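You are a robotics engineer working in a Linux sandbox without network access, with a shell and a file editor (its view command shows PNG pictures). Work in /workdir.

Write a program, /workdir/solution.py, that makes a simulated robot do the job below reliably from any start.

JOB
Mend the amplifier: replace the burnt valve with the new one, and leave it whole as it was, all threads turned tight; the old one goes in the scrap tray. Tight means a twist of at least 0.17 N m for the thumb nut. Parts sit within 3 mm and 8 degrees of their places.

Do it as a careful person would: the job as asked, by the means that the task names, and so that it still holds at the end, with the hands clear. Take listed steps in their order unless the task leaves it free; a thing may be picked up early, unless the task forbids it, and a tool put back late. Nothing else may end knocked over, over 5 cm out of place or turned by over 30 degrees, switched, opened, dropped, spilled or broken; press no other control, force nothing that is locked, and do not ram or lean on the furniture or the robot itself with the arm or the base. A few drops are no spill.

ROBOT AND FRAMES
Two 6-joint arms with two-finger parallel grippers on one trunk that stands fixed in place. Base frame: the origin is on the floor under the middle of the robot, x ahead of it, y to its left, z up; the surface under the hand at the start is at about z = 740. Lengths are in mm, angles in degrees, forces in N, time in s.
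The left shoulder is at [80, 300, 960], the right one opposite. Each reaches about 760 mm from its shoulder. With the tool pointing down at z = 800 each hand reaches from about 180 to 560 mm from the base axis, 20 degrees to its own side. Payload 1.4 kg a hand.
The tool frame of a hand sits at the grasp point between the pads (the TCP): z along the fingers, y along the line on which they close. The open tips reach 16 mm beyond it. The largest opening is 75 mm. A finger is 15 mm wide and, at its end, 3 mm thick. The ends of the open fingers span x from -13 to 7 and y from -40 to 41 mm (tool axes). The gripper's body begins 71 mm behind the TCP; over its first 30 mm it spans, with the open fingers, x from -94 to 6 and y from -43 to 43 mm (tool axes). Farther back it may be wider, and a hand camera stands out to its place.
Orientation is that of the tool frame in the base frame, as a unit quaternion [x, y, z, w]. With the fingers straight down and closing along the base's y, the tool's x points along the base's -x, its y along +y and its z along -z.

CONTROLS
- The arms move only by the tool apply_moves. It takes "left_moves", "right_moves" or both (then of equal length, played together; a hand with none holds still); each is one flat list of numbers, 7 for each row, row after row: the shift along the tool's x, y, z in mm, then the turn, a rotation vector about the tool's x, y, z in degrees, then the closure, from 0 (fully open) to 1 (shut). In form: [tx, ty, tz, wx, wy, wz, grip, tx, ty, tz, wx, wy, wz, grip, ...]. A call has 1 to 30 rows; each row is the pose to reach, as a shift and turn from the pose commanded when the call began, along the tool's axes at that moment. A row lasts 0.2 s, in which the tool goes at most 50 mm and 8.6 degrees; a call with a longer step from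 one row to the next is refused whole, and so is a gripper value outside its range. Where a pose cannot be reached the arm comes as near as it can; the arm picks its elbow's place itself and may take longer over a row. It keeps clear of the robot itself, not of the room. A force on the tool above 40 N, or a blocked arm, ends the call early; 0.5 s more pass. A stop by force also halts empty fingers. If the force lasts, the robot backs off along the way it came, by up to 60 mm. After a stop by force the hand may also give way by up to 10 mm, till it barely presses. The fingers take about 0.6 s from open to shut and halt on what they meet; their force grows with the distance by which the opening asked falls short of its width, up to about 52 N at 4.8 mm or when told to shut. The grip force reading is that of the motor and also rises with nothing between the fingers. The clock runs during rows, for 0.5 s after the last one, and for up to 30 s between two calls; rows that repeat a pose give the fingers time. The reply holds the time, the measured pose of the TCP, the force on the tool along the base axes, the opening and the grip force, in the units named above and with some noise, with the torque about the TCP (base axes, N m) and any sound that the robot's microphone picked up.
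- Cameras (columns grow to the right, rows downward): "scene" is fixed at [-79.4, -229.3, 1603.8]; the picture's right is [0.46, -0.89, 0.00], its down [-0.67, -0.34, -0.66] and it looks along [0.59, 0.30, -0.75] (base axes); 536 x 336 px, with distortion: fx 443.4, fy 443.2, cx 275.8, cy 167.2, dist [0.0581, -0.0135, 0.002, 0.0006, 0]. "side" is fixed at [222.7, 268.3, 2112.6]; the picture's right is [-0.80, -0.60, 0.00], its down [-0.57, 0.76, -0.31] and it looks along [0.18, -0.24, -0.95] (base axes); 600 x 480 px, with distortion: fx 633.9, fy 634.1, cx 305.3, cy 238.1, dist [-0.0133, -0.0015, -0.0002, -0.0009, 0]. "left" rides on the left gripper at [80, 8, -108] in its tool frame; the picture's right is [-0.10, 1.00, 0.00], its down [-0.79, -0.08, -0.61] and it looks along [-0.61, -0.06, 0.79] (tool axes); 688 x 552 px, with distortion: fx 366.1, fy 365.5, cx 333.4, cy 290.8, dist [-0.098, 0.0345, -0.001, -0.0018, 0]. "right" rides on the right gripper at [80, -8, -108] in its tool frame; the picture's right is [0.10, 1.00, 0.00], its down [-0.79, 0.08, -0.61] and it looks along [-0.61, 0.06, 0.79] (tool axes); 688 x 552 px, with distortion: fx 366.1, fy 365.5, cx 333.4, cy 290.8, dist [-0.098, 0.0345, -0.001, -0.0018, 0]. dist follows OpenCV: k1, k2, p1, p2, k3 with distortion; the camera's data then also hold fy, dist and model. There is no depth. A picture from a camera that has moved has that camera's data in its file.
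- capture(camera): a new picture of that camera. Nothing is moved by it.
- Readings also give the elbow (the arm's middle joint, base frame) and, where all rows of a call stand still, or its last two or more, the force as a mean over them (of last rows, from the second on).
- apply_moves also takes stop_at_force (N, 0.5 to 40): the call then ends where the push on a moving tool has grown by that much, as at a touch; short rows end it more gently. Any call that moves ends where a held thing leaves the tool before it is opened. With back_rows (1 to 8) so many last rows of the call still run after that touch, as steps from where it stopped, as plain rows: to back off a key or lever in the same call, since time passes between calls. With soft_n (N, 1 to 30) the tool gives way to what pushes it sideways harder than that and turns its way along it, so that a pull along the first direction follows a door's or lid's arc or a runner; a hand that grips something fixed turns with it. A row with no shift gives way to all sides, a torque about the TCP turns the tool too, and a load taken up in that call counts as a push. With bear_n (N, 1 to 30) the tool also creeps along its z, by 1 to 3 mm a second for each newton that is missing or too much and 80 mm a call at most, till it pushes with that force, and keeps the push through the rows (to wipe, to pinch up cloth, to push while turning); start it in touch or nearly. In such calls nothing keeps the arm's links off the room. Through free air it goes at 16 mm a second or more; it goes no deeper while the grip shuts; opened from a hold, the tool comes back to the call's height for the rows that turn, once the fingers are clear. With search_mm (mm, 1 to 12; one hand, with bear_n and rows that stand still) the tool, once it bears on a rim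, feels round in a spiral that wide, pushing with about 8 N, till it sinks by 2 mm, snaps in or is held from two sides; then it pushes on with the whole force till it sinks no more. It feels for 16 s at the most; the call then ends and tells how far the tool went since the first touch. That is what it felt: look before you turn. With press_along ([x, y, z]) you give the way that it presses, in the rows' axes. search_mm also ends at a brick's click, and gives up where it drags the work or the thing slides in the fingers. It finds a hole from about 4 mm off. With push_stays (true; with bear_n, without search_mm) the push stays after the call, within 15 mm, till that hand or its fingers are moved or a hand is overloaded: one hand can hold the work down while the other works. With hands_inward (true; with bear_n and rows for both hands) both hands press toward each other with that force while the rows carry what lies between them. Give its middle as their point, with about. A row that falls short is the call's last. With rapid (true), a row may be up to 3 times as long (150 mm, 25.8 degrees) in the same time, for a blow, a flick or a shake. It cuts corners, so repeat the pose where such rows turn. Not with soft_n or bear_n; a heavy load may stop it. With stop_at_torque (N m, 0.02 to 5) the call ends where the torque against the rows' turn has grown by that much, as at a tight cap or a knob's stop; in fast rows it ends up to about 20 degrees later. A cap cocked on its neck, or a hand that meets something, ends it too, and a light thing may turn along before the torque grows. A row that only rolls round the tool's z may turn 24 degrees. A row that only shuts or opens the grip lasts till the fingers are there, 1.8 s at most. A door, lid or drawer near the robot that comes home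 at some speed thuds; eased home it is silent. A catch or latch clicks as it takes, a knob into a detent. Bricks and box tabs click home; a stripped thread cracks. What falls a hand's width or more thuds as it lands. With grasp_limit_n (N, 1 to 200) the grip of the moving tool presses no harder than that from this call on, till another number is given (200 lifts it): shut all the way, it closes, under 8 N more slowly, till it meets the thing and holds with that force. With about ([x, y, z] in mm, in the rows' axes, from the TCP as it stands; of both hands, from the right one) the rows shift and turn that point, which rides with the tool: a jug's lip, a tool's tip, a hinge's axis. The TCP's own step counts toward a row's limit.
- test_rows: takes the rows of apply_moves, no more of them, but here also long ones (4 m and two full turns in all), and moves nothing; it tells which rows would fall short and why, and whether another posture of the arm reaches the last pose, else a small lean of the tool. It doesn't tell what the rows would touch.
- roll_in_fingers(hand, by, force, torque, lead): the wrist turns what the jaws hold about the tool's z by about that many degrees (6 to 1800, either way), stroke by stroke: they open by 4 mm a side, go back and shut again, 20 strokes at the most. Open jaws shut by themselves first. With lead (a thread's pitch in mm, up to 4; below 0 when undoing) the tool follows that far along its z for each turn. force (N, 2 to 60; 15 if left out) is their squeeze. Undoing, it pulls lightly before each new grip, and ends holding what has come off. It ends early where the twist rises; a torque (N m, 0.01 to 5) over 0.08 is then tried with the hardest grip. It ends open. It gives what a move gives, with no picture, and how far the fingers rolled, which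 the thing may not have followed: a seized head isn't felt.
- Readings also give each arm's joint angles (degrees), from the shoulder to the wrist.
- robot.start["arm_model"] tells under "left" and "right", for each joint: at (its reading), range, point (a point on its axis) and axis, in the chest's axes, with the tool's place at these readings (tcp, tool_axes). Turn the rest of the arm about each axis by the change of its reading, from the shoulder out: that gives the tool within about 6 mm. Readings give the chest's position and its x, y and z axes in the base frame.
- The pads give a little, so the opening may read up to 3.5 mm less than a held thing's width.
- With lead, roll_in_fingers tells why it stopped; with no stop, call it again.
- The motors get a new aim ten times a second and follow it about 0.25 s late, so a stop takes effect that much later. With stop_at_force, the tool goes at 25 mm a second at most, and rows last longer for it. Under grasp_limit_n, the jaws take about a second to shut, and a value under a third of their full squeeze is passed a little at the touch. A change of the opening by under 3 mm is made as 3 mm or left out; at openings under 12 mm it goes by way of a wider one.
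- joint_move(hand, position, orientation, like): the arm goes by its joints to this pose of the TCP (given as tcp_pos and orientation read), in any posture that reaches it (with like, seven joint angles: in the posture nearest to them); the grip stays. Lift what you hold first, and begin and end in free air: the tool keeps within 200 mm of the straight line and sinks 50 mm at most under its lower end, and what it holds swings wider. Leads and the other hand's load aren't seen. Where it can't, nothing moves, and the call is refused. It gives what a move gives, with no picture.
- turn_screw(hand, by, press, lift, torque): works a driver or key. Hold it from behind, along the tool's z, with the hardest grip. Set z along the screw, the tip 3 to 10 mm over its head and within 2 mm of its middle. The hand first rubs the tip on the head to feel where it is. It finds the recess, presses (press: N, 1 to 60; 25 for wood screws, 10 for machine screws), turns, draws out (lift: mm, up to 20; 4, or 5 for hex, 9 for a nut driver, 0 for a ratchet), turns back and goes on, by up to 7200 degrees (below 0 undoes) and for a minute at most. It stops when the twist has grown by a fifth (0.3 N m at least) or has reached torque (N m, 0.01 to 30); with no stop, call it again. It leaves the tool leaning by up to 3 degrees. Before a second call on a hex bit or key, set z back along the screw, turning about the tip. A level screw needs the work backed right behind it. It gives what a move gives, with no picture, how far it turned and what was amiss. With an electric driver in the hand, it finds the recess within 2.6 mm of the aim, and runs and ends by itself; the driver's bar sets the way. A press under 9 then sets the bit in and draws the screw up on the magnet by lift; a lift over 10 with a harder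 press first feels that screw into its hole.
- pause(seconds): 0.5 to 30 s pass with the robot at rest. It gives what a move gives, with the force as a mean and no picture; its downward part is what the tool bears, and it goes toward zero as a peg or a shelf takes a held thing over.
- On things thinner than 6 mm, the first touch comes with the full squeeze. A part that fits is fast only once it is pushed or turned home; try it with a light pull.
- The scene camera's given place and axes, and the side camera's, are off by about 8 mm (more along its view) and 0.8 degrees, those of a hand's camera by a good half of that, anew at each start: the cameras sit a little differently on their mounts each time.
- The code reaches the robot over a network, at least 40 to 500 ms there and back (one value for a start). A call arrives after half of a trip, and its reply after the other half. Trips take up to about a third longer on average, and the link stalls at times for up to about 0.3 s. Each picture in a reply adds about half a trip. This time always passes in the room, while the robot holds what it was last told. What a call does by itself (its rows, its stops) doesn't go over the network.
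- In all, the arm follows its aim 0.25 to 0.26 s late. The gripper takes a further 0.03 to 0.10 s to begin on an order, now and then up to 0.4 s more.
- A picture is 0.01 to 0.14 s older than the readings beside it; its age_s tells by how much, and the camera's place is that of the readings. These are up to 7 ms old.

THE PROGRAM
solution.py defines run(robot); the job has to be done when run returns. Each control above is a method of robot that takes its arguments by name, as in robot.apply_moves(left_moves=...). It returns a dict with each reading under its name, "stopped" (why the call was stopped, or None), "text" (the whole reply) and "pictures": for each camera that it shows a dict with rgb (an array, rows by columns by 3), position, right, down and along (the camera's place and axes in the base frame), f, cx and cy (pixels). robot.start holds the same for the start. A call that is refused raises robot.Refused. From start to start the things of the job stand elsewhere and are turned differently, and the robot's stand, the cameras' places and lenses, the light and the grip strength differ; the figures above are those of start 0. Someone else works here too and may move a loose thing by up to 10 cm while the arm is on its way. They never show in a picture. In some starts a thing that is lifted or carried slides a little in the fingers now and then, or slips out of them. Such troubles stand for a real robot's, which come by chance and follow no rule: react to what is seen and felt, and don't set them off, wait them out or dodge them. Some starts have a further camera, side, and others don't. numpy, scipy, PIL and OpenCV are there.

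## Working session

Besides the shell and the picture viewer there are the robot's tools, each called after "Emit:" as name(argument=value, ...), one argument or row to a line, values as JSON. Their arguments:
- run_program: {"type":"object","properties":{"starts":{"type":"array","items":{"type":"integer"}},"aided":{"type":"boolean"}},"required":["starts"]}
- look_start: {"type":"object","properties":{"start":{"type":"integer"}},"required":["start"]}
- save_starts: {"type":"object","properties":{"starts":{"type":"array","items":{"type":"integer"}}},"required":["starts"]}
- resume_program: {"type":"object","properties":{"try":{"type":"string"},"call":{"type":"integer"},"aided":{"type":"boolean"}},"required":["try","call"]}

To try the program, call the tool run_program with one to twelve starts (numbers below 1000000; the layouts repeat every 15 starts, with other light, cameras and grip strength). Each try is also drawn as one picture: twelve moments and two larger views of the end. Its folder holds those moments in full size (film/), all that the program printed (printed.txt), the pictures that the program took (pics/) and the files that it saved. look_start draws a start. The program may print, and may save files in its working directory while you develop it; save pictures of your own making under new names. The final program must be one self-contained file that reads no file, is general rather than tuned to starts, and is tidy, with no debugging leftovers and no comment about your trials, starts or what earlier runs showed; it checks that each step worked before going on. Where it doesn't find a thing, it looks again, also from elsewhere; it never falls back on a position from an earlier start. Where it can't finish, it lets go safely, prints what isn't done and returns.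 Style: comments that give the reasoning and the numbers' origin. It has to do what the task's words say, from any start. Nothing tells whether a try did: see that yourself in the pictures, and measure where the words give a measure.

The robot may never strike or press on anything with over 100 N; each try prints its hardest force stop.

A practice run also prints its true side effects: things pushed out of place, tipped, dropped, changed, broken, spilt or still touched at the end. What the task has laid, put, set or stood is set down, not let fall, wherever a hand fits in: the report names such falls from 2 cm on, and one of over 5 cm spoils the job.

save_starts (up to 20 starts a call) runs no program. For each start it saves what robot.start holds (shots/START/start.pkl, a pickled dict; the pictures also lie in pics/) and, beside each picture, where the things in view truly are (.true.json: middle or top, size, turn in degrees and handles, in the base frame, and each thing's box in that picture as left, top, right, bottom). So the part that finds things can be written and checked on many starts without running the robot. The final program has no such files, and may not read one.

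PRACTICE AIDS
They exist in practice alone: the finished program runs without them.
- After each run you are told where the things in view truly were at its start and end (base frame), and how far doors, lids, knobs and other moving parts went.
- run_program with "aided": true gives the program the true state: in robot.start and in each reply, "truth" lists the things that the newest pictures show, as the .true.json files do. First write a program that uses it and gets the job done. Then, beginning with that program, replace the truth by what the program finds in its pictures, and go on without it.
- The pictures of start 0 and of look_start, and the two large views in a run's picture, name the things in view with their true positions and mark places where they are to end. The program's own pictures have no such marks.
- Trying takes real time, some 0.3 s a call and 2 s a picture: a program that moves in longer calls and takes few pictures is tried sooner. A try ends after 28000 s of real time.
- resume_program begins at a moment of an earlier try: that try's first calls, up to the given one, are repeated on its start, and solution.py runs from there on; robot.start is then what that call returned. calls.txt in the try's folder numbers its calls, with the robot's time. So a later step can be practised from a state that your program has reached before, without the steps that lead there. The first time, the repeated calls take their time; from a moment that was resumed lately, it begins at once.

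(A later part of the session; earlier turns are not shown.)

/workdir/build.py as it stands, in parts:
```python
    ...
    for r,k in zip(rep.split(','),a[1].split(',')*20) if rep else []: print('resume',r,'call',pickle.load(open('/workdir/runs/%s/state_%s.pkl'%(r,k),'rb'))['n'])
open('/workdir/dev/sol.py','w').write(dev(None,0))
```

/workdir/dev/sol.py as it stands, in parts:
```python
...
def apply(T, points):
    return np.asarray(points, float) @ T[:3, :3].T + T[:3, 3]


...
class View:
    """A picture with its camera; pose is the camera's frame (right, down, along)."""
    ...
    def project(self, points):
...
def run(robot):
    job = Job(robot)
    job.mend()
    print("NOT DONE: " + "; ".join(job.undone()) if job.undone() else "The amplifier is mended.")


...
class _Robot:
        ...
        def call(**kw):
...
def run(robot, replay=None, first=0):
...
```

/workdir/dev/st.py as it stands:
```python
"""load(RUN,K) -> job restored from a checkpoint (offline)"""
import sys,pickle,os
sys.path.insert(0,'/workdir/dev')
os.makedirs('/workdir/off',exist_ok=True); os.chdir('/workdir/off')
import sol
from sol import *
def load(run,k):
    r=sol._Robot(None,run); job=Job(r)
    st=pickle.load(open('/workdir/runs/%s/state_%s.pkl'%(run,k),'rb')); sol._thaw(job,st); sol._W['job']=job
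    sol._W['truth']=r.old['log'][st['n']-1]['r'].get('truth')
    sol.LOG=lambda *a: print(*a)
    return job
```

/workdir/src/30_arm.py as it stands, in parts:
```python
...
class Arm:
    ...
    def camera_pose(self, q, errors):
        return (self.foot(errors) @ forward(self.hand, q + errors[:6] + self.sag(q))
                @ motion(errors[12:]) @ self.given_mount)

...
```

Emit:
run_program(
  starts=[45,46,47,48,49,51],
  aided=true,
)

```text
start 45: the program ran to its end; ended at 1749 s after 745 calls; force stops 0; side effects: none; picture: runs/039_start45/film.png
truly, at the start (base frame, mm): valve cage middle [425.0, -170.0, 860.0], turned -135.0 degrees; preamp valve middle [467.0, -128.0, 821.0], turned -135.0 degrees; new valve middle [414.0, -79.0, 755.0], turned 144.0 degrees; rectifier valve middle [383.0, -213.0, 826.0], turned -135.0 degrees; thumb nut middle [496.0, -99.0, 897.0], turned -135.0 degrees; thumb nut middle [354.0, -242.0, 897.0], turned -135.0 degrees; burnt valve middle [425.0, -170.0, 831.0], turned -135.0 degrees; amp scrap top [660.0, -9.0, 744.0], turned 168.0 degrees; amplifier chassis middle [448.0, -193.0, 822.0], turned -135.0 degrees; amplifier tone knob middle [352.0, -180.0, 775.0], turned to -135.0 degrees (shut -135.0, open 135.0); red bar magnet middle [319.0, -401.0, 752.0], turned -135.0 degrees; brass base plate middle [270.0, -352.0, 760.0], turned -135.0 degrees; amplifier volume knob middle [386.0, -146.0, 775.0], turned to -135.0 degrees (shut -135.0, open 135.0); blue bar magnet middle [349.0, -431.0, 752.0], turned -135.0 degrees; bass pickup cover middle [395.0, -482.0, 750.0], turned -135.0 degrees; cream bobbin middle [163.0, -441.0, 746.0], turned -135.0 degrees
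truly, at the end (base frame, mm): valve cage middle [424.0, -170.0, 860.0], turned -135.0 degrees; preamp valve middle [467.0, -128.0, 821.0], turned -135.0 degrees; new valve middle [425.0, -170.0, 831.0], turned -134.0 degrees; rectifier valve middle [383.0, -213.0, 826.0], turned -135.0 degrees; thumb nut middle [496.0, -99.0, 897.0], turned -145.0 degrees; thumb nut middle [162.0, -157.0, 751.0], turned 3.0 degrees; burnt valve middle [661.0, -5.0, 759.0], turned 159.0 degrees; amp scrap top [660.0, -9.0, 744.0], turned 168.0 degrees; brass base plate middle [270.0, -352.0, 760.0], turned -135.0 degrees; amplifier tone knob middle [352.0, -180.0, 775.0], turned to -135.0 degrees (shut -135.0, open 135.0); red bar magnet middle [319.0, -401.0, 752.0], turned -135.0 degrees; blue bar magnet middle [349.0, -431.0, 752.0], turned -135.0 degrees; amplifier volume knob middle [386.0, -146.0, 775.0], turned to -135.0 degrees (shut -135.0, open 135.0); amplifier chassis middle [448.0, -193.0, 822.0], turned -135.0 degrees; cream bobbin middle [163.0, -441.0, 746.0], turned -135.0 degrees; bass pickup cover middle [395.0, -482.0, 750.0], turned -135.0 degrees
truly, parts that move: amplifier tone knob turns from -135 (shut) to 135 (open) degrees: -135 at the start, -135 to -135 on the way, -135 at the end; amplifier volume knob turns from -135 (shut) to 135 (open) degrees: -135 at the start, -135 to -135 on the way, -135 at the end
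standing the new valve: dropped on purpose
taking off a nut: the arm stopped: stopped in row 8 (right hand): the held thing left the tool; the commanded pose is now the measured one
taking off a nut: the nut is nowhere to be seen
taking off a nut: the nut is nowhere to be seen
taking off a nut: the nut is nowhere to be seen
taking off the cage: dropped on purpose
gathering a nut: the nut is nowhere to be seen
gathering a nut: no grip on the nut
gathering a nut: no grip on the nut
gathering a nut: no grip on the nut
screwing on a nut: no grip on the nut
screwing on a nut: no grip on the nut
screwing on a nut: no grip on the nut
screwing on a nut: no grip on the nut
a nut is tight at 0.34 N m
NOT DONE: a nut is not on tight

start 46: the program ran to its end; ended at 1548 s after 669 calls; force stops 0; side effects: none; picture: runs/039_start46/film.png
truly, at the start (base frame, mm): valve cage middle [425.0, -170.0, 860.0], turned -135.0 degrees; preamp valve middle [467.0, -128.0, 821.0], turned -135.0 degrees; new valve middle [393.0, -86.0, 755.0], turned 156.0 degrees; rectifier valve middle [383.0, -213.0, 826.0], turned -135.0 degrees; thumb nut middle [496.0, -99.0, 897.0], turned -135.0 degrees; thumb nut middle [354.0, -242.0, 897.0], turned -135.0 degrees; burnt valve middle [425.0, -170.0, 831.0], turned -135.0 degrees; amp scrap top [657.0, -69.0, 744.0], turned -112.0 degrees; amplifier chassis middle [448.0, -193.0, 822.0], turned -135.0 degrees; amplifier tone knob middle [352.0, -180.0, 775.0], turned to -135.0 degrees (shut -135.0, open 135.0); red bar magnet middle [319.0, -401.0, 752.0], turned -135.0 degrees; brass base plate middle [270.0, -352.0, 760.0], turned -135.0 degrees; amplifier volume knob middle [386.0, -146.0, 775.0], turned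 to -135.0 degrees (shut -135.0, open 135.0); blue bar magnet middle [349.0, -431.0, 752.0], turned -135.0 degrees; bass pickup cover middle [395.0, -482.0, 750.0], turned -135.0 degrees; cream bobbin middle [163.0, -441.0, 746.0], turned -135.0 degrees
truly, at the end (base frame, mm): valve cage middle [424.0, -171.0, 860.0], turned -135.0 degrees; preamp valve middle [467.0, -128.0, 821.0], turned -135.0 degrees; new valve middle [425.0, -170.0, 831.0], turned -132.0 degrees; rectifier valve middle [383.0, -213.0, 826.0], turned -135.0 degrees; thumb nut middle [496.0, -99.0, 897.0], turned -176.0 degrees; thumb nut middle [354.0, -242.0, 897.0], turned -106.0 degrees; burnt valve middle [672.0, -70.0, 759.0], turned 33.0 degrees; amp scrap top [657.0, -69.0, 744.0], turned -112.0 degrees; brass base plate middle [270.0, -352.0, 760.0], turned -135.0 degrees; amplifier tone knob middle [352.0, -180.0, 775.0], turned to -135.0 degrees (shut -135.0, open 135.0); red bar magnet middle [319.0, -401.0, 752.0], turned -135.0 degrees; blue bar magnet middle [349.0, -431.0, 752.0], turned -135.0 degrees; amplifier volume knob middle [386.0, -146.0, 775.0], turned to -135.0 degrees (shut -135.0, open 135.0); amplifier chassis middle [448.0, -193.0, 822.0], turned -135.0 degrees; cream bobbin middle [163.0, -441.0, 746.0], turned -135.0 degrees; bass pickup cover middle [395.0, -482.0, 750.0], turned -135.0 degrees
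truly, parts that move: amplifier tone knob turns from -135 (shut) to 135 (open) degrees: -135 at the start, -135 to -135 on the way, -135 at the end; amplifier volume knob turns from -135 (shut) to 135 (open) degrees: -135 at the start, -135 to -135 on the way, -135 at the end
taking off a nut: dropped on purpose
scrapping the burnt valve: dropped on purpose
putting back the cage: dropped on purpose
a nut is tight at 0.31 N m
a nut is tight at 0.33 N m
The amplifier is mended.

start 47: the program ran to its end; ended at 1654 s after 714 calls; force stops 1, the hardest at 40 N; side effects: none; picture: runs/039_start47/film.png
truly, at the start (base frame, mm): valve cage middle [460.0, -206.0, 860.0], turned -135.0 degrees; preamp valve middle [503.0, -163.0, 821.0], turned -135.0 degrees; new valve middle [447.0, -79.0, 755.0], turned 66.0 degrees; rectifier valve middle [418.0, -248.0, 826.0], turned -135.0 degrees; thumb nut middle [532.0, -134.0, 897.0], turned -135.0 degrees; thumb nut middle [389.0, -277.0, 897.0], turned -135.0 degrees; burnt valve middle [460.0, -206.0, 831.0], turned -135.0 degrees; amp scrap top [526.0, 56.0, 744.0], turned 101.0 degrees; brass base plate middle [305.0, -387.0, 760.0], turned -135.0 degrees; amplifier tone knob middle [387.0, -215.0, 775.0], turned to -135.0 degrees (shut -135.0, open 135.0); red bar magnet middle [354.0, -436.0, 752.0], turned -135.0 degrees; amplifier volume knob middle [421.0, -181.0, 775.0], turned to -135.0 degrees (shut -135.0, open 135.0); amplifier chassis middle [483.0, -228.0, 822.0], turned -135.0 degrees; blue bar magnet middle [384.0, -466.0, 752.0], turned -135.0 degrees; cream bobbin middle [199.0, -476.0, 746.0], turned -135.0 degrees; bass pickup cover middle [430.0, -518.0, 750.0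], turned -135.0 degrees
truly, at the end (base frame, mm): valve cage middle [460.0, -206.0, 860.0], turned -135.0 degrees; preamp valve middle [503.0, -163.0, 821.0], turned -135.0 degrees; new valve middle [460.0, -206.0, 831.0], turned -132.0 degrees; rectifier valve middle [418.0, -248.0, 826.0], turned -135.0 degrees; thumb nut middle [532.0, -134.0, 897.0], turned -109.0 degrees; thumb nut middle [491.0, -108.0, 751.0], turned 24.0 degrees; burnt valve middle [532.0, 57.0, 759.0], turned 84.0 degrees; amp scrap top [526.0, 56.0, 744.0], turned 101.0 degrees; amplifier tone knob middle [387.0, -215.0, 775.0], turned to -135.0 degrees (shut -135.0, open 135.0); brass base plate middle [305.0, -387.0, 760.0], turned -135.0 degrees; amplifier volume knob middle [421.0, -181.0, 775.0], turned to -135.0 degrees (shut -135.0, open 135.0); red bar magnet middle [354.0, -436.0, 752.0], turned -135.0 degrees; amplifier chassis middle [483.0, -228.0, 822.0], turned -135.0 degrees; blue bar magnet middle [384.0, -466.0, 752.0], turned -135.0 degrees; cream bobbin middle [199.0, -476.0, 746.0], turned -135.0 degrees; bass pickup cover middle [430.0, -518.0, 750.0], turned -135.0 degrees
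truly, parts that move: amplifier tone knob turns from -135 (shut) to 135 (open) degrees: -135 at the start, -135 to -135 on the way, -135 at the end; amplifier volume knob turns from -135 (shut) to 135 (open) degrees: -135 at the start, -135 to -135 on the way, -135 at the end
taking off a nut: the arm stopped: stopped in row 6 (right hand): the held thing left the tool; the commanded pose is now the measured one
taking off a nut: no grip on the nut
taking off a nut: no grip on the nut
taking off a nut: no grip on the nut
taking off a nut: the arm stopped: stopped in row 3 (right hand): the force on the tool passed its limit at 40 N (the readings are from after the stop); the commanded pose is now the measured one
fitting the new valve: dropped on purpose
gathering a nut: no grip on the nut
gathering a nut: no grip on the nut
gathering a nut: no grip on the nut
gathering a nut: no grip on the nut
screwing on a nut: no grip on the nut
screwing on a nut: no grip on the nut
screwing on a nut: no grip on the nut
screwing on a nut: no grip on the nut
a nut is tight at 0.34 N m
NOT DONE: a nut is not on tight

start 48: the program ran to its end; ended at 917 s after 407 calls; force stops 3, the hardest at 40 N; side effects: amp burnt was dropped, not set down; picture: runs/039_start48/film.png
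truly, at the start (base frame, mm): valve cage middle [471.0, 130.0, 860.0], turned -90.0 degrees; preamp valve middle [471.0, 190.0, 821.0], turned -90.0 degrees; new valve middle [363.0, 336.0, 755.0], turned -65.0 degrees; rectifier valve middle [471.0, 70.0, 826.0], turned -90.0 degrees; thumb nut middle [471.0, 231.0, 897.0], turned -90.0 degrees; thumb nut middle [471.0, 29.0, 897.0], turned -90.0 degrees; burnt valve middle [471.0, 130.0, 831.0], turned -90.0 degrees; amp scrap top [587.0, 348.0, 744.0], turned -104.0 degrees; cream bobbin middle [477.0, -246.0, 746.0], turned -90.0 degrees; black bobbin middle [477.0, -364.0, 746.0], turned -90.0 degrees; amplifier volume knob middle [426.0, 120.0, 775.0], turned to -135.0 degrees (shut -135.0, open 135.0); amplifier chassis middle [503.0, 130.0, 822.0], turned -90.0 degrees; scrap tray middle [587.0, 348.0, 753.0], turned -104.0 degrees; brass base plate middle [490.0, -108.0, 760.0], turned -90.0 degrees; amplifier tone knob middle [426.0, 72.0, 775.0], turned to -135.0 degrees (shut -135.0, open 135.0); red bar magnet middle [559.0, -108.0, 752.0], turned -90.0 degrees
truly, at the end (base frame, mm): valve cage middle [317.0, 155.0, 804.0], turned -90.0 degrees; preamp valve middle [471.0, 190.0, 821.0], turned -90.0 degrees; new valve middle [448.0, 310.0, 792.0], turned 150.0 degrees; rectifier valve middle [471.0, 70.0, 826.0], turned -90.0 degrees; thumb nut middle [372.0, 368.0, 747.0], turned 35.0 degrees; thumb nut middle [417.0, -75.0, 747.0], turned -114.0 degrees; burnt valve middle [661.0, 125.0, 755.0], turned -23.0 degrees; amp scrap top [587.0, 348.0, 744.0], turned -104.0 degrees; cream bobbin middle [477.0, -246.0, 746.0], turned -90.0 degrees; black bobbin middle [477.0, -364.0, 746.0],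 turned -90.0 degrees; brass base plate middle [490.0, -108.0, 760.0], turned -90.0 degrees; amplifier volume knob middle [426.0, 120.0, 775.0], turned to -135.0 degrees (shut -135.0, open 135.0); red bar magnet middle [559.0, -108.0, 752.0], turned -90.0 degrees; amplifier tone knob middle [426.0, 72.0, 775.0], turned to -135.0 degrees (shut -135.0, open 135.0); amplifier chassis middle [503.0, 130.0, 822.0], turned -90.0 degrees; blue bar magnet middle [601.0, -108.0, 752.0], turned -90.0 degrees
truly, parts that move: amplifier volume knob turns from -135 (shut) to 135 (open) degrees: -135 at the start, -135 to -135 on the way, -135 at the end; amplifier tone knob turns from -135 (shut) to 135 (open) degrees: -135 at the start, -135 to -135 on the way, -135 at the end
standing the new valve: dropped on purpose
standing the new valve: the fingers are empty
taking off a nut: the arm stopped: stopped in row 3 (left hand): the force on the tool passed its limit at 40 N (the readings are from after the stop); the commanded pose is now the measured one
taking off a nut: the arm stopped: stopped in row 3 (left hand): the force on the tool passed its limit at 40 N (the readings are from after the stop); the commanded pose is now the measured one
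taking off a nut: the arm stopped: stopped in row 3 (left hand): the force on the tool passed its limit at 40 N (the readings are from after the stop); the commanded pose is now the measured one
scrapping the burnt valve: dropped on purpose
scrapping the burnt valve: the fingers are empty
scrapping the burnt valve: no grip on the burnt valve
scrapping the burnt valve: no grip on the burnt valve
scrapping the burnt valve: no grip on the burnt valve
scrapping the burnt valve: no grip on the burnt valve
NOT DONE: the burnt valve is not in the tray; the new valve is not fitted; the cage is not on; a nut is not on tight

start 49: the program ran to its end; ended at 1485 s after 714 calls; force stops 0; side effects: none; picture: runs/039_start49/film.png
truly, at the start (base frame, mm): valve cage middle [471.0, 230.0, 860.0], turned -90.0 degrees; preamp valve middle [471.0, 290.0, 821.0], turned -90.0 degrees; new valve middle [394.0, 358.0, 755.0], turned 175.0 degrees; rectifier valve middle [471.0, 170.0, 826.0], turned -90.0 degrees; thumb nut middle [471.0, 331.0, 897.0], turned -90.0 degrees; thumb nut middle [471.0, 129.0, 897.0], turned -90.0 degrees; burnt valve middle [471.0, 230.0, 831.0], turned -90.0 degrees; black bobbin middle [477.0, -264.0, 746.0], turned -90.0 degrees; cream bobbin middle [477.0, -146.0, 746.0], turned -90.0 degrees; brass base plate middle [490.0, -8.0, 760.0], turned -90.0 degrees; red bar magnet middle [559.0, -8.0, 752.0], turned -90.0 degrees; blue bar magnet middle [601.0, -8.0, 752.0], turned -90.0 degrees; bass pickup cover middle [670.0, -12.0, 750.0], turned -90.0 degrees; scrap tray middle [545.0, 430.0, 753.0], turned -93.0 degrees; amplifier volume knob middle [426.0, 220.0, 775.0], turned to -135.0 degrees (shut -135.0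, open 135.0)
truly, at the end (base frame, mm): valve cage middle [227.0, 203.0, 771.0], turned -93.0 degrees; preamp valve middle [471.0, 290.0, 821.0], turned -90.0 degrees; new valve middle [471.0, 230.0, 831.0], turned -93.0 degrees; rectifier valve middle [471.0, 170.0, 826.0], turned -90.0 degrees; thumb nut middle [350.0, 415.0, 750.0], turned -147.0 degrees; thumb nut middle [418.0, 22.0, 747.0], turned -87.0 degrees; burnt valve middle [548.0, 418.0, 759.0], turned 79.0 degrees; black bobbin middle [477.0, -264.0, 746.0], turned -90.0 degrees; amplifier volume knob middle [426.0, 220.0, 775.0], turned to -135.0 degrees (shut -135.0, open 135.0); amplifier tone knob middle [426.0, 172.0, 775.0], turned to -135.0 degrees (shut -135.0, open 135.0); cream bobbin middle [477.0, -146.0, 746.0], turned -90.0 degrees; amplifier chassis middle [503.0, 230.0, 822.0], turned -90.0 degrees; scrap tray middle [545.0, 430.0, 753.0], turned -93.0 degrees; brass base plate middle [490.0, -8.0, 760.0], turned -90.0 degrees; red bar magnet middle [559.0, -8.0, 752.0], turned -90.0 degrees; blue bar magnet middle [601.0, -8.0, 752.0], turned -90.0 degrees
truly, parts that move: amplifier volume knob turns from -135 (shut) to 135 (open) degrees: -135 at the start, -135 to -135 on the way, -135 at the end; amplifier tone knob turns from -135 (shut) to 135 (open) degrees: -135 at the start, -135 to -135 on the way, -135 at the end
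taking off a nut: dropped on purpose
taking off a nut: no grip on the nut
taking off a nut: no grip on the nut
taking off a nut: no grip on the nut
taking off the cage: dropped on purpose
taking off the cage: the arm stopped: out of reach
fitting the new valve: dropped on purpose
fitting the new valve: the fingers are empty
fitting the new valve: the arm stopped: stopped in row 5 (left hand): the held thing left the tool; the commanded pose is now the measured one
fitting the new valve: the new valve doesn't go in
gathering a nut: no grip on the nut
gathering a nut: no grip on the nut
gathering a nut: no grip on the nut
gathering a nut: no grip on the nut
putting back the cage: the cage is not where it should be
putting back the cage: the arm stopped: out of reach
putting back the cage: the arm stopped: out of reach
putting back the cage: the arm stopped: out of reach
putting back the cage: the arm stopped: out of reach
putting back the cage: the fingers missed the cage
NOT DONE: the cage is not on; a nut is not on tight

start 51: the program ran to its end; ended at 1489 s after 658 calls; force stops 0; side effects: amp burnt was dropped, not set down; picture: runs/039_start51/film.png
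truly, at the start (base frame, mm): valve cage middle [425.0, -170.0, 860.0], turned -135.0 degrees; preamp valve middle [467.0, -128.0, 821.0], turned -135.0 degrees; new valve middle [345.0, -95.0, 755.0], turned 157.0 degrees; rectifier valve middle [383.0, -213.0, 826.0], turned -135.0 degrees; thumb nut middle [496.0, -99.0, 897.0], turned -135.0 degrees; thumb nut middle [354.0, -242.0, 897.0], turned -135.0 degrees; burnt valve middle [425.0, -170.0, 831.0], turned -135.0 degrees; amp scrap top [641.0, -47.0, 744.0], turned -164.0 degrees; amplifier chassis middle [448.0, -193.0, 822.0], turned -135.0 degrees; amplifier tone knob middle [352.0, -180.0, 775.0], turned to -135.0 degrees (shut -135.0, open 135.0); red bar magnet middle [319.0, -401.0, 752.0], turned -135.0 degrees; brass base plate middle [270.0, -352.0, 760.0], turned -135.0 degrees; blue bar magnet middle [349.0, -431.0, 752.0], turned -135.0 degrees; amplifier volume knob middle [386.0, -146.0, 775.0], turned to -135.0 degrees (shut -135.0, open 135.0); bass pickup cover middle [395.0, -482.0, 750.0], turned -135.0 degrees; cream bobbin middle [163.0, -441.0, 746.0], turned -135.0 degrees
truly, at the end (base frame, mm): valve cage middle [424.0, -171.0, 860.0], turned -135.0 degrees; preamp valve middle [467.0, -128.0, 821.0], turned -135.0 degrees; new valve middle [425.0, -170.0, 831.0], turned -136.0 degrees; rectifier valve middle [383.0, -213.0, 826.0], turned -135.0 degrees; thumb nut middle [496.0, -99.0, 897.0], turned 169.0 degrees; thumb nut middle [354.0, -242.0, 897.0], turned -103.0 degrees; burnt valve middle [642.0, -51.0, 759.0], turned -20.0 degrees; amp scrap top [642.0, -47.0, 744.0], turned -164.0 degrees; brass base plate middle [270.0, -352.0, 760.0], turned -135.0 degrees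; amplifier tone knob middle [352.0, -180.0, 775.0], turned to -135.0 degrees (shut -135.0, open 135.0); red bar magnet middle [319.0, -401.0, 752.0], turned -135.0 degrees; blue bar magnet middle [349.0, -431.0, 752.0], turned -135.0 degrees; amplifier volume knob middle [386.0, -146.0, 775.0], turned to -135.0 degrees (shut -135.0, open 135.0); amplifier chassis middle [448.0, -193.0, 822.0], turned -135.0 degrees; cream bobbin middle [163.0, -441.0, 746.0], turned -135.0 degrees; bass pickup cover middle [395.0, -482.0, 750.0], turned -135.0 degrees
truly, parts that move: amplifier tone knob turns from -135 (shut) to 135 (open) degrees: -135 at the start, -135 to -135 on the way, -135 at the end; amplifier volume knob turns from -135 (shut) to 135 (open) degrees: -135 at the start, -135 to -135 on the way, -135 at the end
scrapping the burnt valve: dropped on purpose
putting back the cage: dropped on purpose
screwing on a nut: dropped on purpose
a nut is tight at 0.39 N m
a nut is tight at 0.30 N m
The amplifier is mended.
```

```bash
cd /workdir && cat > dev/ev.sh <<'E'
#!/bin/bash
for d in /workdir/runs/$1*; do echo "== $(basename $d)"; grep -e TROUBLE -e CRASH -e "EVENT [nmf]" -e retrieved -e "EXP [df]" $2 $d/log.txt | sed "s/np.float64//g; s/array//g; s/  */ /g; s/the arm stopped: stopped in//; s/; the commanded pose is now the measured one//; s/(the readings.*stop)//; s/'//g" | cut -c1-${W:-170}; done
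E
chmod +x dev/ev.sh; dev/ev.sh 039
```

```text
== 039_start45
[51 100s] EXP drops new valve [-168.04 -178.94 798.17]
[54 104s] EXP fell [(([-166., -193., 755.]), 93)]
[54 104s] TROUBLE dropped on purpose [stand_valve, pick_lying_valve, lay_out_valve, set_down, travel, travel, run_joints, _dropping_send]
[62 120s] retrieved new valve [-167.14 -193.4 756.56] off [-0.4 -0.9 -1.6] z 755 tilt 93/90.2 yaw -164/100
[157 374s] EVENT nut at [ 152.3 -158. 752. ] tilt 90
[157 374s] TROUBLE  row 8 (right hand): the held thing left the tool [remove_nut, park_nut, put_down, set_down, travel, travel, run_joints, _dropping_send, send]
[212 507s] TROUBLE the nut is nowhere to be seen [regain, _marked_retrieve, retrieve]
[266 648s] TROUBLE the nut is nowhere to be seen [regain, _marked_retrieve, retrieve]
[319 795s] TROUBLE the nut is nowhere to be seen [regain, _marked_retrieve, retrieve]
[419 1057s] EXP drops cage [ 1.92 -190.09 978.07]
[420 1058s] EVENT fell valve cage [278.9 -38.6 953. ] [277.9 -36.6 804. ] 0
[422 1061s] EXP fell [(([ 1., -192., 804.]), 0)]
[422 1061s] TROUBLE dropped on purpose [park_cage, line, follow, run_joints, _dropping_send]
[430 1080s] retrieved cage [ 0.98 -192.25 824.01] off [-0.4 -0.2 -0. ] z 804 tilt 0/0.2 yaw -121/-121
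[545 1319s] TROUBLE the nut is nowhere to be seen [<lambda>, park_nut, _marked_retrieve, retrieve]
[572 1397s] retrieved nut [-209.24 44.43 777.4 ] off [-150.2 66. -28.8] z 747 tilt 0/63.0 yaw -116/-23
[574 1400s] TROUBLE no grip on the nut [<lambda>, park_nut, fetch]
[579 1406s] TROUBLE no grip on the nut [<lambda>, park_nut, fetch]
[584 1412s] TROUBLE no grip on the nut [<lambda>, park_nut, fetch]
[616 1464s] TROUBLE no grip on the nut [replace_nut, start_nut, park_nut, fetch]
[621 1470s] TROUBLE no grip on the nut [replace_nut, start_nut, park_nut, fetch]
[626 1475s] TROUBLE no grip on the nut [replace_nut, start_nut, park_nut, fetch]
[631 1481s] TROUBLE no grip on the nut [replace_nut, start_nut, park_nut, fetch]
== 039_start46
[238 624s] EXP drops nut [-150.44 -105.08 794.84]
[241 628s] EXP fell [(([-152., -104., 747.]), 0), (([ -72., -110., 747.]), 0)]
[241 628s] TROUBLE dropped on purpose [remove_nut, park_nut, put_down, set_down, travel, travel, run_joints, _dropping_send]
[249 645s] retrieved nut [-152.82 -104.39 750.4 ] off [-0.4 -1.4 0.1] z 747 tilt 0/8.9 yaw -135/-103
[309 748s] EXP drops burnt valve [ -5.35 0.55 896.29]
[310 748s] EVENT fell burnt valve [ 434.6 -167.7 896. ] [ 391.6 -176.8 817. ] 86
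[311 750s] EVENT moved burnt valve [ 391.6 -176.8 817. ] [324.4 -92. 755. ] -87.0 -177.0 since 310 hand [ 432. -165. 928.]
[312 751s] EXP fell [(([ 19., -131., 755.]), 93)]
[312 751s] TROUBLE dropped on purpose [scrap_valve, set_down, travel, travel, run_joints, _dropping_send]
[323 783s] retrieved burnt valve [ 22.88 -128.32 754.67] off [0.9 4.4 0.3] z 755 tilt 93/90.7 yaw -177/86
[412 953s] EXP drops cage [ 68.19 -145.05 997.33]
[413 954s] EVENT fell valve cage [ 279.5 -118.1 977. ] [ 251.5 -122.2 804. ] 0
[415 957s] EXP fell [(([ 92., -161., 803.]), 0)]
[415 957s] TROUBLE dropped on purpose [replace_cage, lower_cage, carry_cage, line, follow, run_joints, _dropping_send]
[423 974s] retrieved cage [ 92.72 -162.04 823.47] off [ 1.3 -0.2 -0.2] z 804 tilt 0/0.2 yaw -104/-104
== 039_start47
[127 348s] EVENT nut at [ 486.3 -110.1 751. ] tilt 90
[127 348s] TROUBLE  row 6 (right hand): the held thing left the tool [remove_nut, park_nut, put_down, set_down, travel, travel, run_joints, _dropping_send, send]
[163 448s] retrieved nut [-91.23 -47.77 752.73] off [-0.1 -2.7 0.8] z 751 tilt 90/44.8 yaw 24/-89
[165 452s] TROUBLE no grip on the nut [remove_nut, park_nut, fetch]
[170 459s] TROUBLE no grip on the nut [remove_nut, park_nut, fetch]
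[175 466s] TROUBLE no grip on the nut [remove_nut, park_nut, fetch]
[262 720s] TROUBLE  row 3 (right hand): the force on the tool passed its limit at 40 N  [remove_nut, park_nut, put_down, set_down, travel, travel, run_joints, _dropping_s
[390 976s] EXP drops new valve [-179.5 -20.73 791.19]
[393 981s] EXP fell [(([-180., -21., 792.]), 0)]
[393 981s] TROUBLE dropped on purpose [fit_valve, pick_standing_valve, turn_valve, let_go, relax, _dropping_send]
[402 999s] retrieved new valve [-180.09 -21.8 795.4 ] off [ 1.1 -0.8 -3.4] z 792 tilt 0/0.2 yaw -65/46
[521 1237s] TROUBLE no grip on the nut [<lambda>, park_nut, fetch]
[526 1244s] TROUBLE no grip on the nut [<lambda>, park_nut, fetch]
[531 1251s] TROUBLE no grip on the nut [<lambda>, park_nut, fetch]
[536 1259s] TROUBLE no grip on the nut [<lambda>, park_nut, fetch]
[570 1326s] TROUBLE no grip on the nut [replace_nut, start_nut, park_nut, fetch]
[575 1332s] TROUBLE no grip on the nut [replace_nut, start_nut, park_nut, fetch]
[580 1340s] TROUBLE no grip on the nut [replace_nut, start_nut, park_nut, fetch]
[585 1347s] TROUBLE no grip on the nut [replace_nut, start_nut, park_nut, fetch]
== 039_start48
[42 90s] EXP drops new valve [-190.73 -30. 871.68]
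[43 91s] EVENT fell new valve [433.2 312.6 871. ] [497.7 280.7 767. ] 110
[45 94s] EXP fell [(([-159., 33., 766.]), 111)]
[45 94s] TROUBLE dropped on purpose [stand_valve, travel, travel, run_joints, _dropping_send]
[47 97s] TROUBLE the fingers are empty [recover, rise, line, follow, run_joints, _dropping_send, send]
[54 121s] retrieved new valve [-159.94 33.93 767.25] off [-0.9 -0.9 -1.3] z 766 tilt 111/111.4 yaw -16/179
[134 259s] TROUBLE  row 3 (left hand): the force on the tool passed its limit at 40 N  [remove_nut, unscrew, swing_back, follow, run_joints, _dropping_send, send]
[176 364s] TROUBLE  row 3 (left hand): the force on the tool passed its limit at 40 N  [remove_nut, unscrew, swing_back, follow, run_joints, _dropping_send, send]
[196 403s] TROUBLE  row 3 (left hand): the force on the tool passed its limit at 40 N  [remove_nut, unscrew, swing_back, follow, run_joints, _dropping_send, send]
[362 814s] EXP drops burnt valve [-89. 106.6 954.69]
[363 815s] EVENT fell burnt valve [569.8 208.7 952. ] [655.4 112.5 755. ] 92
[364 817s] EVENT moved burnt valve [655.4 112.5 755. ] [651.5 114.6 755. ] -11.0 -23.0 since 363 hand [550. 225. 973.]
[365 818s] EXP fell [(([ 5., 190., 755.]), 93)]
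[365 818s] TROUBLE dropped on purpose [scrap_valve, set_down, travel, travel, run_joints, _dropping_send]
[367 821s] TROUBLE the fingers are empty [recover, rise, line, follow, run_joints, _dropping_send, send]
[386 887s] retrieved burnt valve [ 8.57 191.08 753.93] off [-1. 3.6 1.1] z 755 tilt 93/90.3 yaw -23/58
[388 891s] TROUBLE no grip on the burnt valve [scrap_valve, fetch]
[393 896s] TROUBLE no grip on the burnt valve [scrap_valve, fetch]
[398 903s] TROUBLE no grip on the burnt valve [scrap_valve, fetch]
[403 909s] TROUBLE no grip on the burnt valve [scrap_valve, fetch]
== 039_start49
[217 574s] EXP drops nut [-189.24 -53.41 913.86]
[218 575s] EVENT nut at [355.5 417.5 750. ] tilt 40
[220 578s] EXP fell [(([-185., -121., 750.]), 46), (([208., -53., 747.]), 0)]
[220 578s] TROUBLE dropped on purpose [remove_nut, park_nut, put_down, set_down, travel, travel, run_joints, _dropping_send]
[228 593s] retrieved nut [-185.86 -121.35 750.82] off [ 2.8 -0.5 -3.3] z 750 tilt 46/135.3 yaw -147/-179
[230 599s] TROUBLE no grip on the nut [remove_nut, park_nut, fetch]
[235 605s] TROUBLE no grip on the nut [remove_nut, park_nut, fetch]
[240 611s] TROUBLE no grip on the nut [remove_nut, park_nut, fetch]
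[254 639s] EXP drops cage [ 23.38 -155.63 986.41]
[255 640s] EVENT fell valve cage [321.9 209.3 967. ] [233. 204.7 771. ] 90
[257 643s] EXP fell [(([ 27., -244., 771.]), 90)]
[257 643s] TROUBLE dropped on purpose [park_cage, line, follow, run_joints, _dropping_send]
[264 662s] TROUBLE the arm stopped: out of reach [regain, _marked_retrieve, retrieve, look_for, view_of, travel, travel, run_joints, _dropping_send, send]
[276 705s] retrieved cage [ 11.63 -224.76 818.19] off [-19.3 -15.7 -27.2] z 771 tilt 90/0.7 yaw -93/-92
[318 784s] EXP drops new valve [-97.62 -71.56 870.84]
[319 785s] EVENT fell new valve [403.1 329.9 867. ] [392.5 271.8 758. ] 86
[320 786s] EVENT moved new valve [392.5 271.8 758. ] [373.6 263.7 755. ] -151.0 22.0 since 319 hand [412. 330. 901.]
[321 787s] EXP fell [(([ -31., -103., 755.]), 92)]
[321 787s] TROUBLE dropped on purpose [fit_valve, travel, travel, run_joints, _dropping_send]
[323 790s] TROUBLE the fingers are empty [recover, rise, line, follow, run_joints, _dropping_send, send]
[331 816s] retrieved new valve [ -29.8 -104.13 756.08] off [ 1.1 1.2 -1.1] z 755 tilt 92/90.4 yaw 22/110
[366 871s] EVENT fell new valve [275. 490. 784.] [338.1 481.4 755. ] 92
[366 871s] TROUBLE  row 5 (left hand): the held thing left the tool [fit_valve, stand_valve, travel, travel, run_joints, _dropping_send, send]
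[367 872s] EVENT moved new valve [338.1 481.4 755. ] [339. 486.4 755. ] 70.0 75.0 since 366 hand [412. 527. 848.]
[374 890s] retrieved new valve [-254.18 -135.52 755.93] off [-0.5 -0.2 -0.9] z 755 tilt 92/89.9 yaw 75/-15
[470 1040s] TROUBLE the new valve doesnt go in [fit_valve, stand_valve, insert]
[638 1317s] TROUBLE no grip on the nut [<lambda>, park_nut, fetch]
[643 1323s] TROUBLE no grip on the nut [<lambda>, park_nut, fetch]
[648 1329s] TROUBLE no grip on the nut [<lambda>, park_nut, fetch]
[653 1335s] TROUBLE no grip on the nut [<lambda>, park_nut, fetch]
[664 1353s] TROUBLE the cage is not where it should be [replace_cage, lower_cage, pick, confirm]
[670 1376s] TROUBLE the arm stopped: out of reach [regain, _marked_retrieve, retrieve, look_for, view_of, travel, travel, run_joints, _dropping_send, send]
[677 1397s] TROUBLE the arm stopped: out of reach [regain, _marked_retrieve, retrieve, look_for, view_of, travel, travel, run_joints, _dropping_send, send]
[684 1418s] TROUBLE the arm stopped: out of reach [regain, _marked_retrieve, retrieve, look_for, view_of, travel, travel, run_joints, _dropping_send, send]
[691 1438s] TROUBLE the arm stopped: out of reach [regain, _marked_retrieve, retrieve, look_for, view_of, travel, travel, run_joints, _dropping_send, send]
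[699 1460s] retrieved cage [ 11.61 -223.22 812.46] off [-20.4 -15.7 -22.8] z 771 tilt 90/0.6 yaw -93/-92
[710 1477s] TROUBLE the fingers missed the cage [replace_cage, lower_cage, pick]
== 039_start51
[263 651s] EXP drops burnt valve [-95.99 62.75 982.86]
[264 652s] EVENT fell burnt valve [ 541.4 -148.9 982. ] [663.8 -65.5 767. ] 104
[265 654s] EVENT moved burnt valve [663.8 -65.5 767. ] [646.9 -53.4 759. ] 48.0 -20.0 since 264 hand [ 529. -151. 1002.]
[266 655s] EXP fell [(([-238., 69., 759.]), 93)]
[266 655s] TROUBLE dropped on purpose [scrap_valve, set_down, travel, travel, run_joints, _dropping_send]
[372 852s] EXP drops cage [ 5.37 -152.48 996.68]
[373 853s] EVENT fell valve cage [317.8 -67.7 976. ] [311.7 -78.7 804. ] 0
[375 855s] EXP fell [(([ 19., -148., 804.]), 0)]
[375 855s] TROUBLE dropped on purpose [replace_cage, lower_cage, carry_cage, line, follow, run_joints, _dropping_send]
[384 878s] retrieved cage [ 17.97 -149.4 823.86] off [ 0.4 -1.3 0. ] z 804 tilt 0/0.3 yaw -119/-119
[417 935s] EXP drops nut [ -87.78 -102.05 814.12]
[418 936s] EVENT nut at [417.9 -37.2 747. ] tilt 0
[420 938s] EXP fell [(([-193., -108., 746.]), 0), (([ -86., -103., 746.]), 0)]
[420 938s] TROUBLE dropped on purpose [replace_nut, start_nut, travel, travel, run_joints, _dropping_send]
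[431 961s] retrieved nut [ -85.7 -102.85 749.96] off [ 0.1 0.1 -0.1] z 747 tilt 0/0.2 yaw -34/0
```

```bash
cd /workdir; cat dev/zz.py dev/pic.py; grep -e weigh -e retrieved runs/039_start49/log.txt | sed -n 1,22p | cut -c1-120;  grep -B22 retrieved runs/039_start47/log.txt | grep weigh | sed -n 1,20p | cut -c1-120
```

```text
"""zz.py DIR[:from[-to]] ... -> v/a.png of the zoomed debug pictures"""
import sys,glob,cv2,numpy as np
ims=[]
for a in sys.argv[1:]:
    d,*r=a.split(':');d='/workdir/'+(d if d=='off' else 'runs/'+d)
    for f in sorted(glob.glob(d+'/dbg/z*.jpg')):
        n=int(f.split('/z')[-1][:4]);ok=not r
        for part in (r[0].split(',') if r else []):
            lo,*hi=part.split('-');ok|=int(lo)<=n<=int((hi or [lo])[0] or 9999)
        if ok: ims.append(cv2.imread(f))
c=4 if len(ims)<=12 else 5
if c==5: ims=[cv2.resize(i,(380,380),interpolation=cv2.INTER_AREA) for i in ims[:20]]
c=min(c,len(ims))
while len(ims)%c: ims.append(0*ims[0])
cv2.imwrite('/workdir/v/a.png',np.vstack([np.hstack(ims[i:i+c]) for i in range(0,len(ims),c)]))
"""pic.py RUN call[:x0,y0,x1,y1] ... -> v/a.png (raw pictures from log.pkl, crops scaled to 620 wide)"""
import sys,pickle,cv2,numpy as np
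def getpic(run,n,_c={}):
    if run not in _c:_c[run]=pickle.load(open(f'/workdir/runs/{run}/log.pkl','rb'))
    return list(_c[run]['log'][n-1]['r']['pictures'].values())[0]
if __name__=='__main__':
    ims=[];run=None
    for a in sys.argv[1:]:
        if '_start' in a: run=a;continue
        n,*c=a.split(':');im=getpic(run,int(n))['rgb'][...,::-1]
        if c: x0,y0,x1,y1=map(int,c[0].split(','));im=im[y0:y1,x0:x1]
        im=cv2.resize(im,None,fx=620/im.shape[1],fy=620/im.shape[1],interpolation=cv2.INTER_CUBIC)
        im=cv2.LUT(im,(255*(np.arange(256)/255)**.7).astype(np.uint8));cv2.putText(im,a,(3,14),0,.5,(0,255,255));ims.append(im)
    h=max(i.shape[0] for i in ims);ims=[np.pad(i,((0,h-i.shape[0]),(0,0),(0,0))) for i in ims];c=min(3,len(ims))
    while len(ims)%c: ims.append(0*ims[0])
    cv2.imwrite('/workdir/v/a.png',np.vstack([np.hstack(ims[i:i+c]) for i in range(0,len(ims),c)]))
[226 585s]    weigh [-186. -121.  751.] 0 True 0.12 1.0
[226 585s]    weigh [-216.   84.  755.] 0 True 0.07 0.96
[226 585s]    weigh [-180.  -13.  848.] 0 True 0.04 0.79
[226 585s]    weigh [-252.   66.  751.] 0 True 0.03 0.56
[226 585s]    weigh [-186. -121.  752.] 95 False 0.25 1.0
[226 585s]    weigh [-186. -121.  751.] 135 False 0.31 1.0
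[226 585s]    weigh [-186. -121.  751.] 135 False 0.29 1.0
[226 585s]    weigh [-186. -121.  752.] 90 False 0.27 1.0
[226 585s]    weigh [-187. -120.  752.] 66 False 0.2 1.0
[226 585s]    weigh [-188. -120.  753.] 97 False 0.25 1.0
[226 585s]    weigh [-187. -121.  753.] 66 False 0.13 1.0
[226 585s]    weigh [-186. -121.  753.] 94 False 0.26 0.98
[228 593s]    weigh [-186. -121.  751.] 135 False 0.22 0.94
[228 593s]    weigh [-186. -121.  751.] 136 False 0.2 0.94
[228 593s]    weigh [-186. -121.  751.] 91 False 0.1 1.0
[228 593s]    weigh [-187. -121.  753.] 94 False 0.1 0.97
[228 593s]    weigh [-185. -121.  751.] 95 False 0.12 1.0
[228 593s]    weigh [-186. -121.  752.] 98 False 0.13 0.99
[228 593s]   retrieved nut [-185.86 -121.35  750.82] off [ 2.8 -0.5 -3.3] z 750 tilt 46/135.3 yaw -147/-179
[263 650s]    weigh [ -10. -232.  822.] 0 True 0.26 0.69
[263 650s]    weigh [  31. -214.  822.] 1 True 0.26 0.64
[263 650s]    weigh [ -34. -231.  822.] 0 True 0.29 0.68
[157 429s]    weigh [-228. -182.  756.] 91 False 0.08 0.88
[157 429s]    weigh [-211. -187.  756.] 67 False 0.05 0.83
[157 429s]    weigh [-210. -190.  755.] 46 False 0.1 0.86
[159 435s]    weigh [-238. -179.  777.] 83 False 0.08 0.58
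[161 439s]    weigh [-93. -51. 751.] 0 True 0.1 0.91
[161 439s]    weigh [-172. -154.  776.] 0 True 0.15 1.0
[161 439s]    weigh [-256.  -84.  776.] 0 True 0.08 1.0
[161 439s]    weigh [-247. -158.  755.] 0 True 0.03 1.0
[161 439s]    weigh [-199. -196.  776.] 0 True 0.08 0.97
[161 439s]    weigh [-92. -49. 751.] 49 False 0.22 0.95
[161 439s]    weigh [-91. -47. 753.] 45 False 0.22 1.0
[161 439s]    weigh [-91. -49. 753.] 47 False 0.14 0.95
[161 439s]    weigh [-92. -49. 749.] 134 False 0.16 1.0
[161 439s]    weigh [-92. -50. 750.] 134 False 0.21 1.0
[161 439s]    weigh [-91. -50. 750.] 133 False 0.14 0.99
[161 439s]    weigh [-92. -48. 753.] 70 False 0.28 0.98
[161 439s]    weigh [-92. -48. 752.] 95 False 0.22 1.0
[163 448s]    weigh [-91. -48. 753.] 70 False 0.08 1.0
[163 448s]    weigh [-92. -49. 752.] 49 False 0.11 0.95
[163 448s]    weigh [-92. -49. 752.] 94 False 0.15 1.0
```

```bash
cd /workdir && cat > dev/crop.py <<'E'
"""crop.py RUN name half call... -> v/a.png : crops round the true thing (needs state_c<call-1>.pkl)"""
from st import *
ims=[];run=None
for a in sys.argv[1:]:
    if '_start' in a: run=a;log=pickle.load(open(f'/workdir/runs/{run}/log.pkl','rb'));continue
    n,x,y,z,h=map(float,a.split(','));n=int(n)
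    job=load(run,'c%d'%(n-1));arm=job.arm
    v=View(log['log'][n-1]['r']['pictures'][arm.hand]);v.pose=arm.camera_pose(arm.joints,arm.errors)
    p=apply(job.amp,(x,y,z));c=v.project(p[None])[0];k=230/(h*366/norm(p-v.eye))
    im=cv2.LUT(v.rgb[...,::-1].copy(),(255*(np.arange(256)/255)**.7).astype(np.uint8))
    z=cv2.warpAffine(im,np.array([[k,0,230-c[0]*k],[0,k,230-c[1]*k]]),(460,460),flags=cv2.INTER_CUBIC)
    cv2.putText(z,'%s %d px%s eye%s'%(run[-2:],n,c.round(),apply(inv(job.amp),v.eye).round()),(3,14),0,.45,(0,255,255));ims.append(z)
c=min(4,len(ims))
while len(ims)%c: ims.append(0*ims[0])
cv2.imwrite('/workdir/v/a.png',np.vstack([np.hstack(ims[i:i+c]) for i in range(0,len(ims),c)]))
E
cd dev; python3 crop.py 039_start49 226,-185,-121,750,28 228,-185,-121,750,28 039_start47 161,-91,-48,751,28 163,-91,-48,751,28 039_start46 247,-152,-104,750,28 249,-152,-104,750,28 039_start45 164,184,-201,751,60 166,184,-201,751,60; grep -e weigh -e TEXT ../runs/039_start45/log.txt | awk '{print $1}' | uniq | head -30 | tr '\n' ' '
```

```text
[60 [62 [157 [164 [168 [170 [173 [176 [179 [182 [185 [188 [191 [194 [197 [200 [203 [205 [207 [210 [212 [218 [220 [222 [224 [226 [229 [232 [235 [238 Traceback (most recent call last):
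  File "/workdir/dev/crop.py", line 2, in <module>
    from st import *
  File "/workdir/dev/st.py", line 5, in <module>
    import sol
  File "/workdir/dev/sol.py", line 2424, in <module>
    _E = dict(k=None, left=None, rng=np.random.default_rng(int(_os.path.basename(_os.getcwd()).split("start")[-1])))
                                                           ~~~^^^^^^^^^^^^^^^^^^^^^^^^^^^^^^^^^^^^^^^^^^^^^^^^^^^^
ValueError: invalid literal for int() with base 10: 'off'
```

View /workdir/v/a.png

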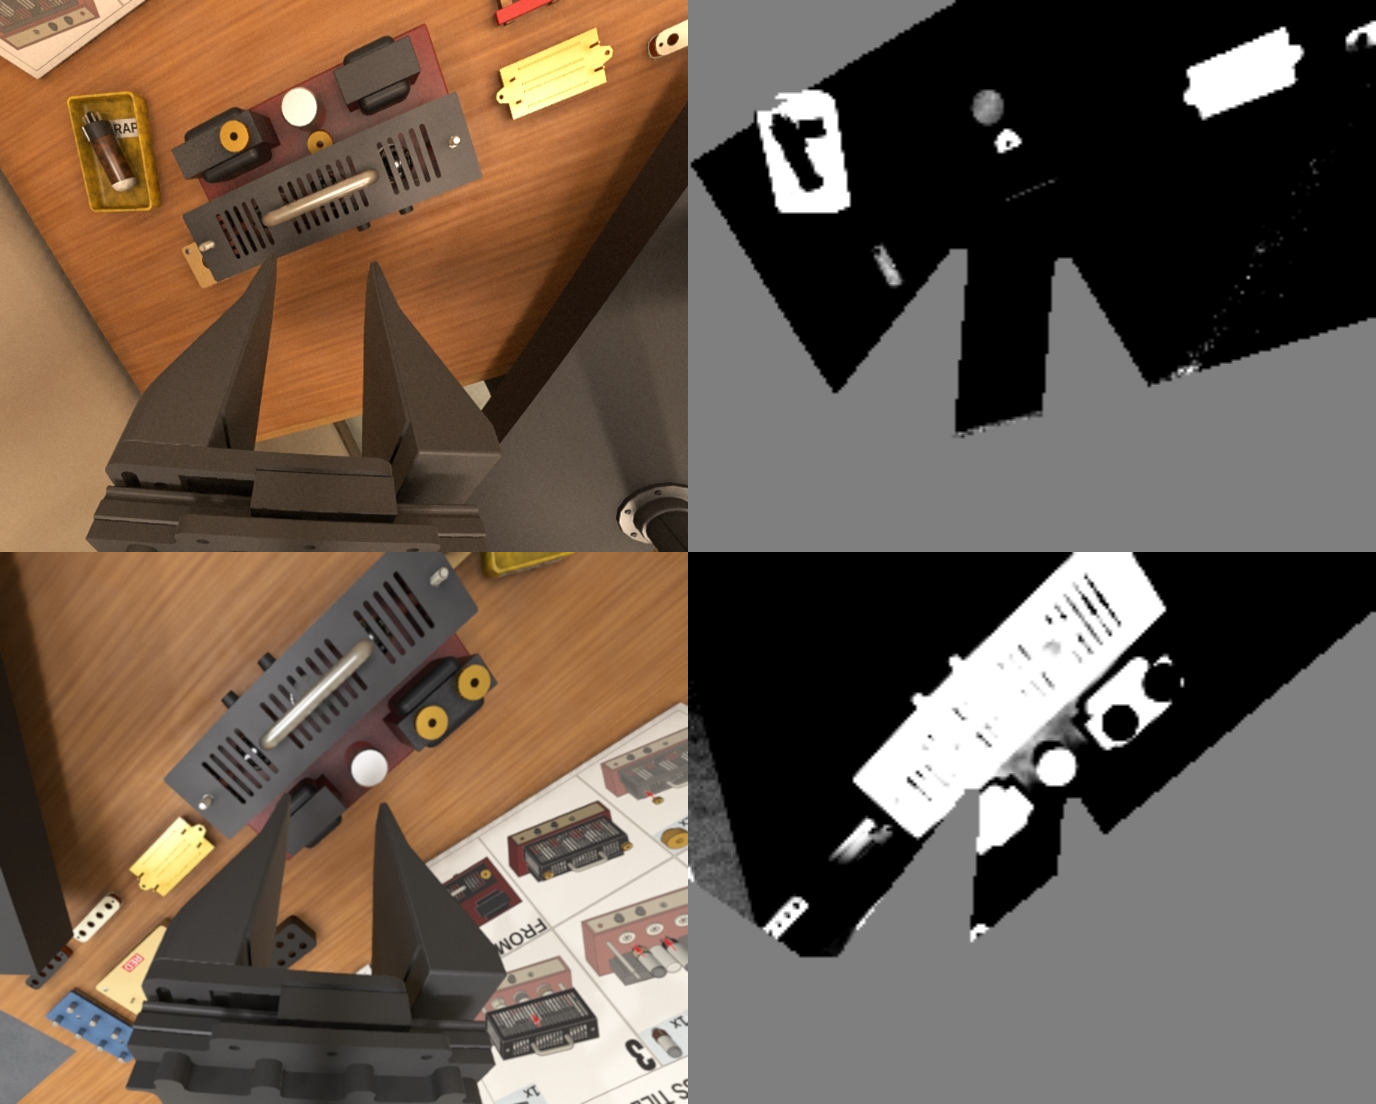

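```bash
cd /workdir && sed -i "s#^open('/workdir/dev/sol.py','w').write(dev(None,0))#os.environ.pop('EXP',0);open('/workdir/dev/sol.py','w').write(dev(None,0))#" build.py && python3 build.py && cd dev && python3 crop.py 039_start49 226,-185,-121,750,28 228,-185,-121,750,28 039_start47 161,-91,-48,751,28 163,-91,-48,751,28 039_start46 247,-152,-104,750,28 249,-152,-104,750,28 039_start45 164,184,-201,751,60 168,184,-201,751,60
```

```text
(no output)
```

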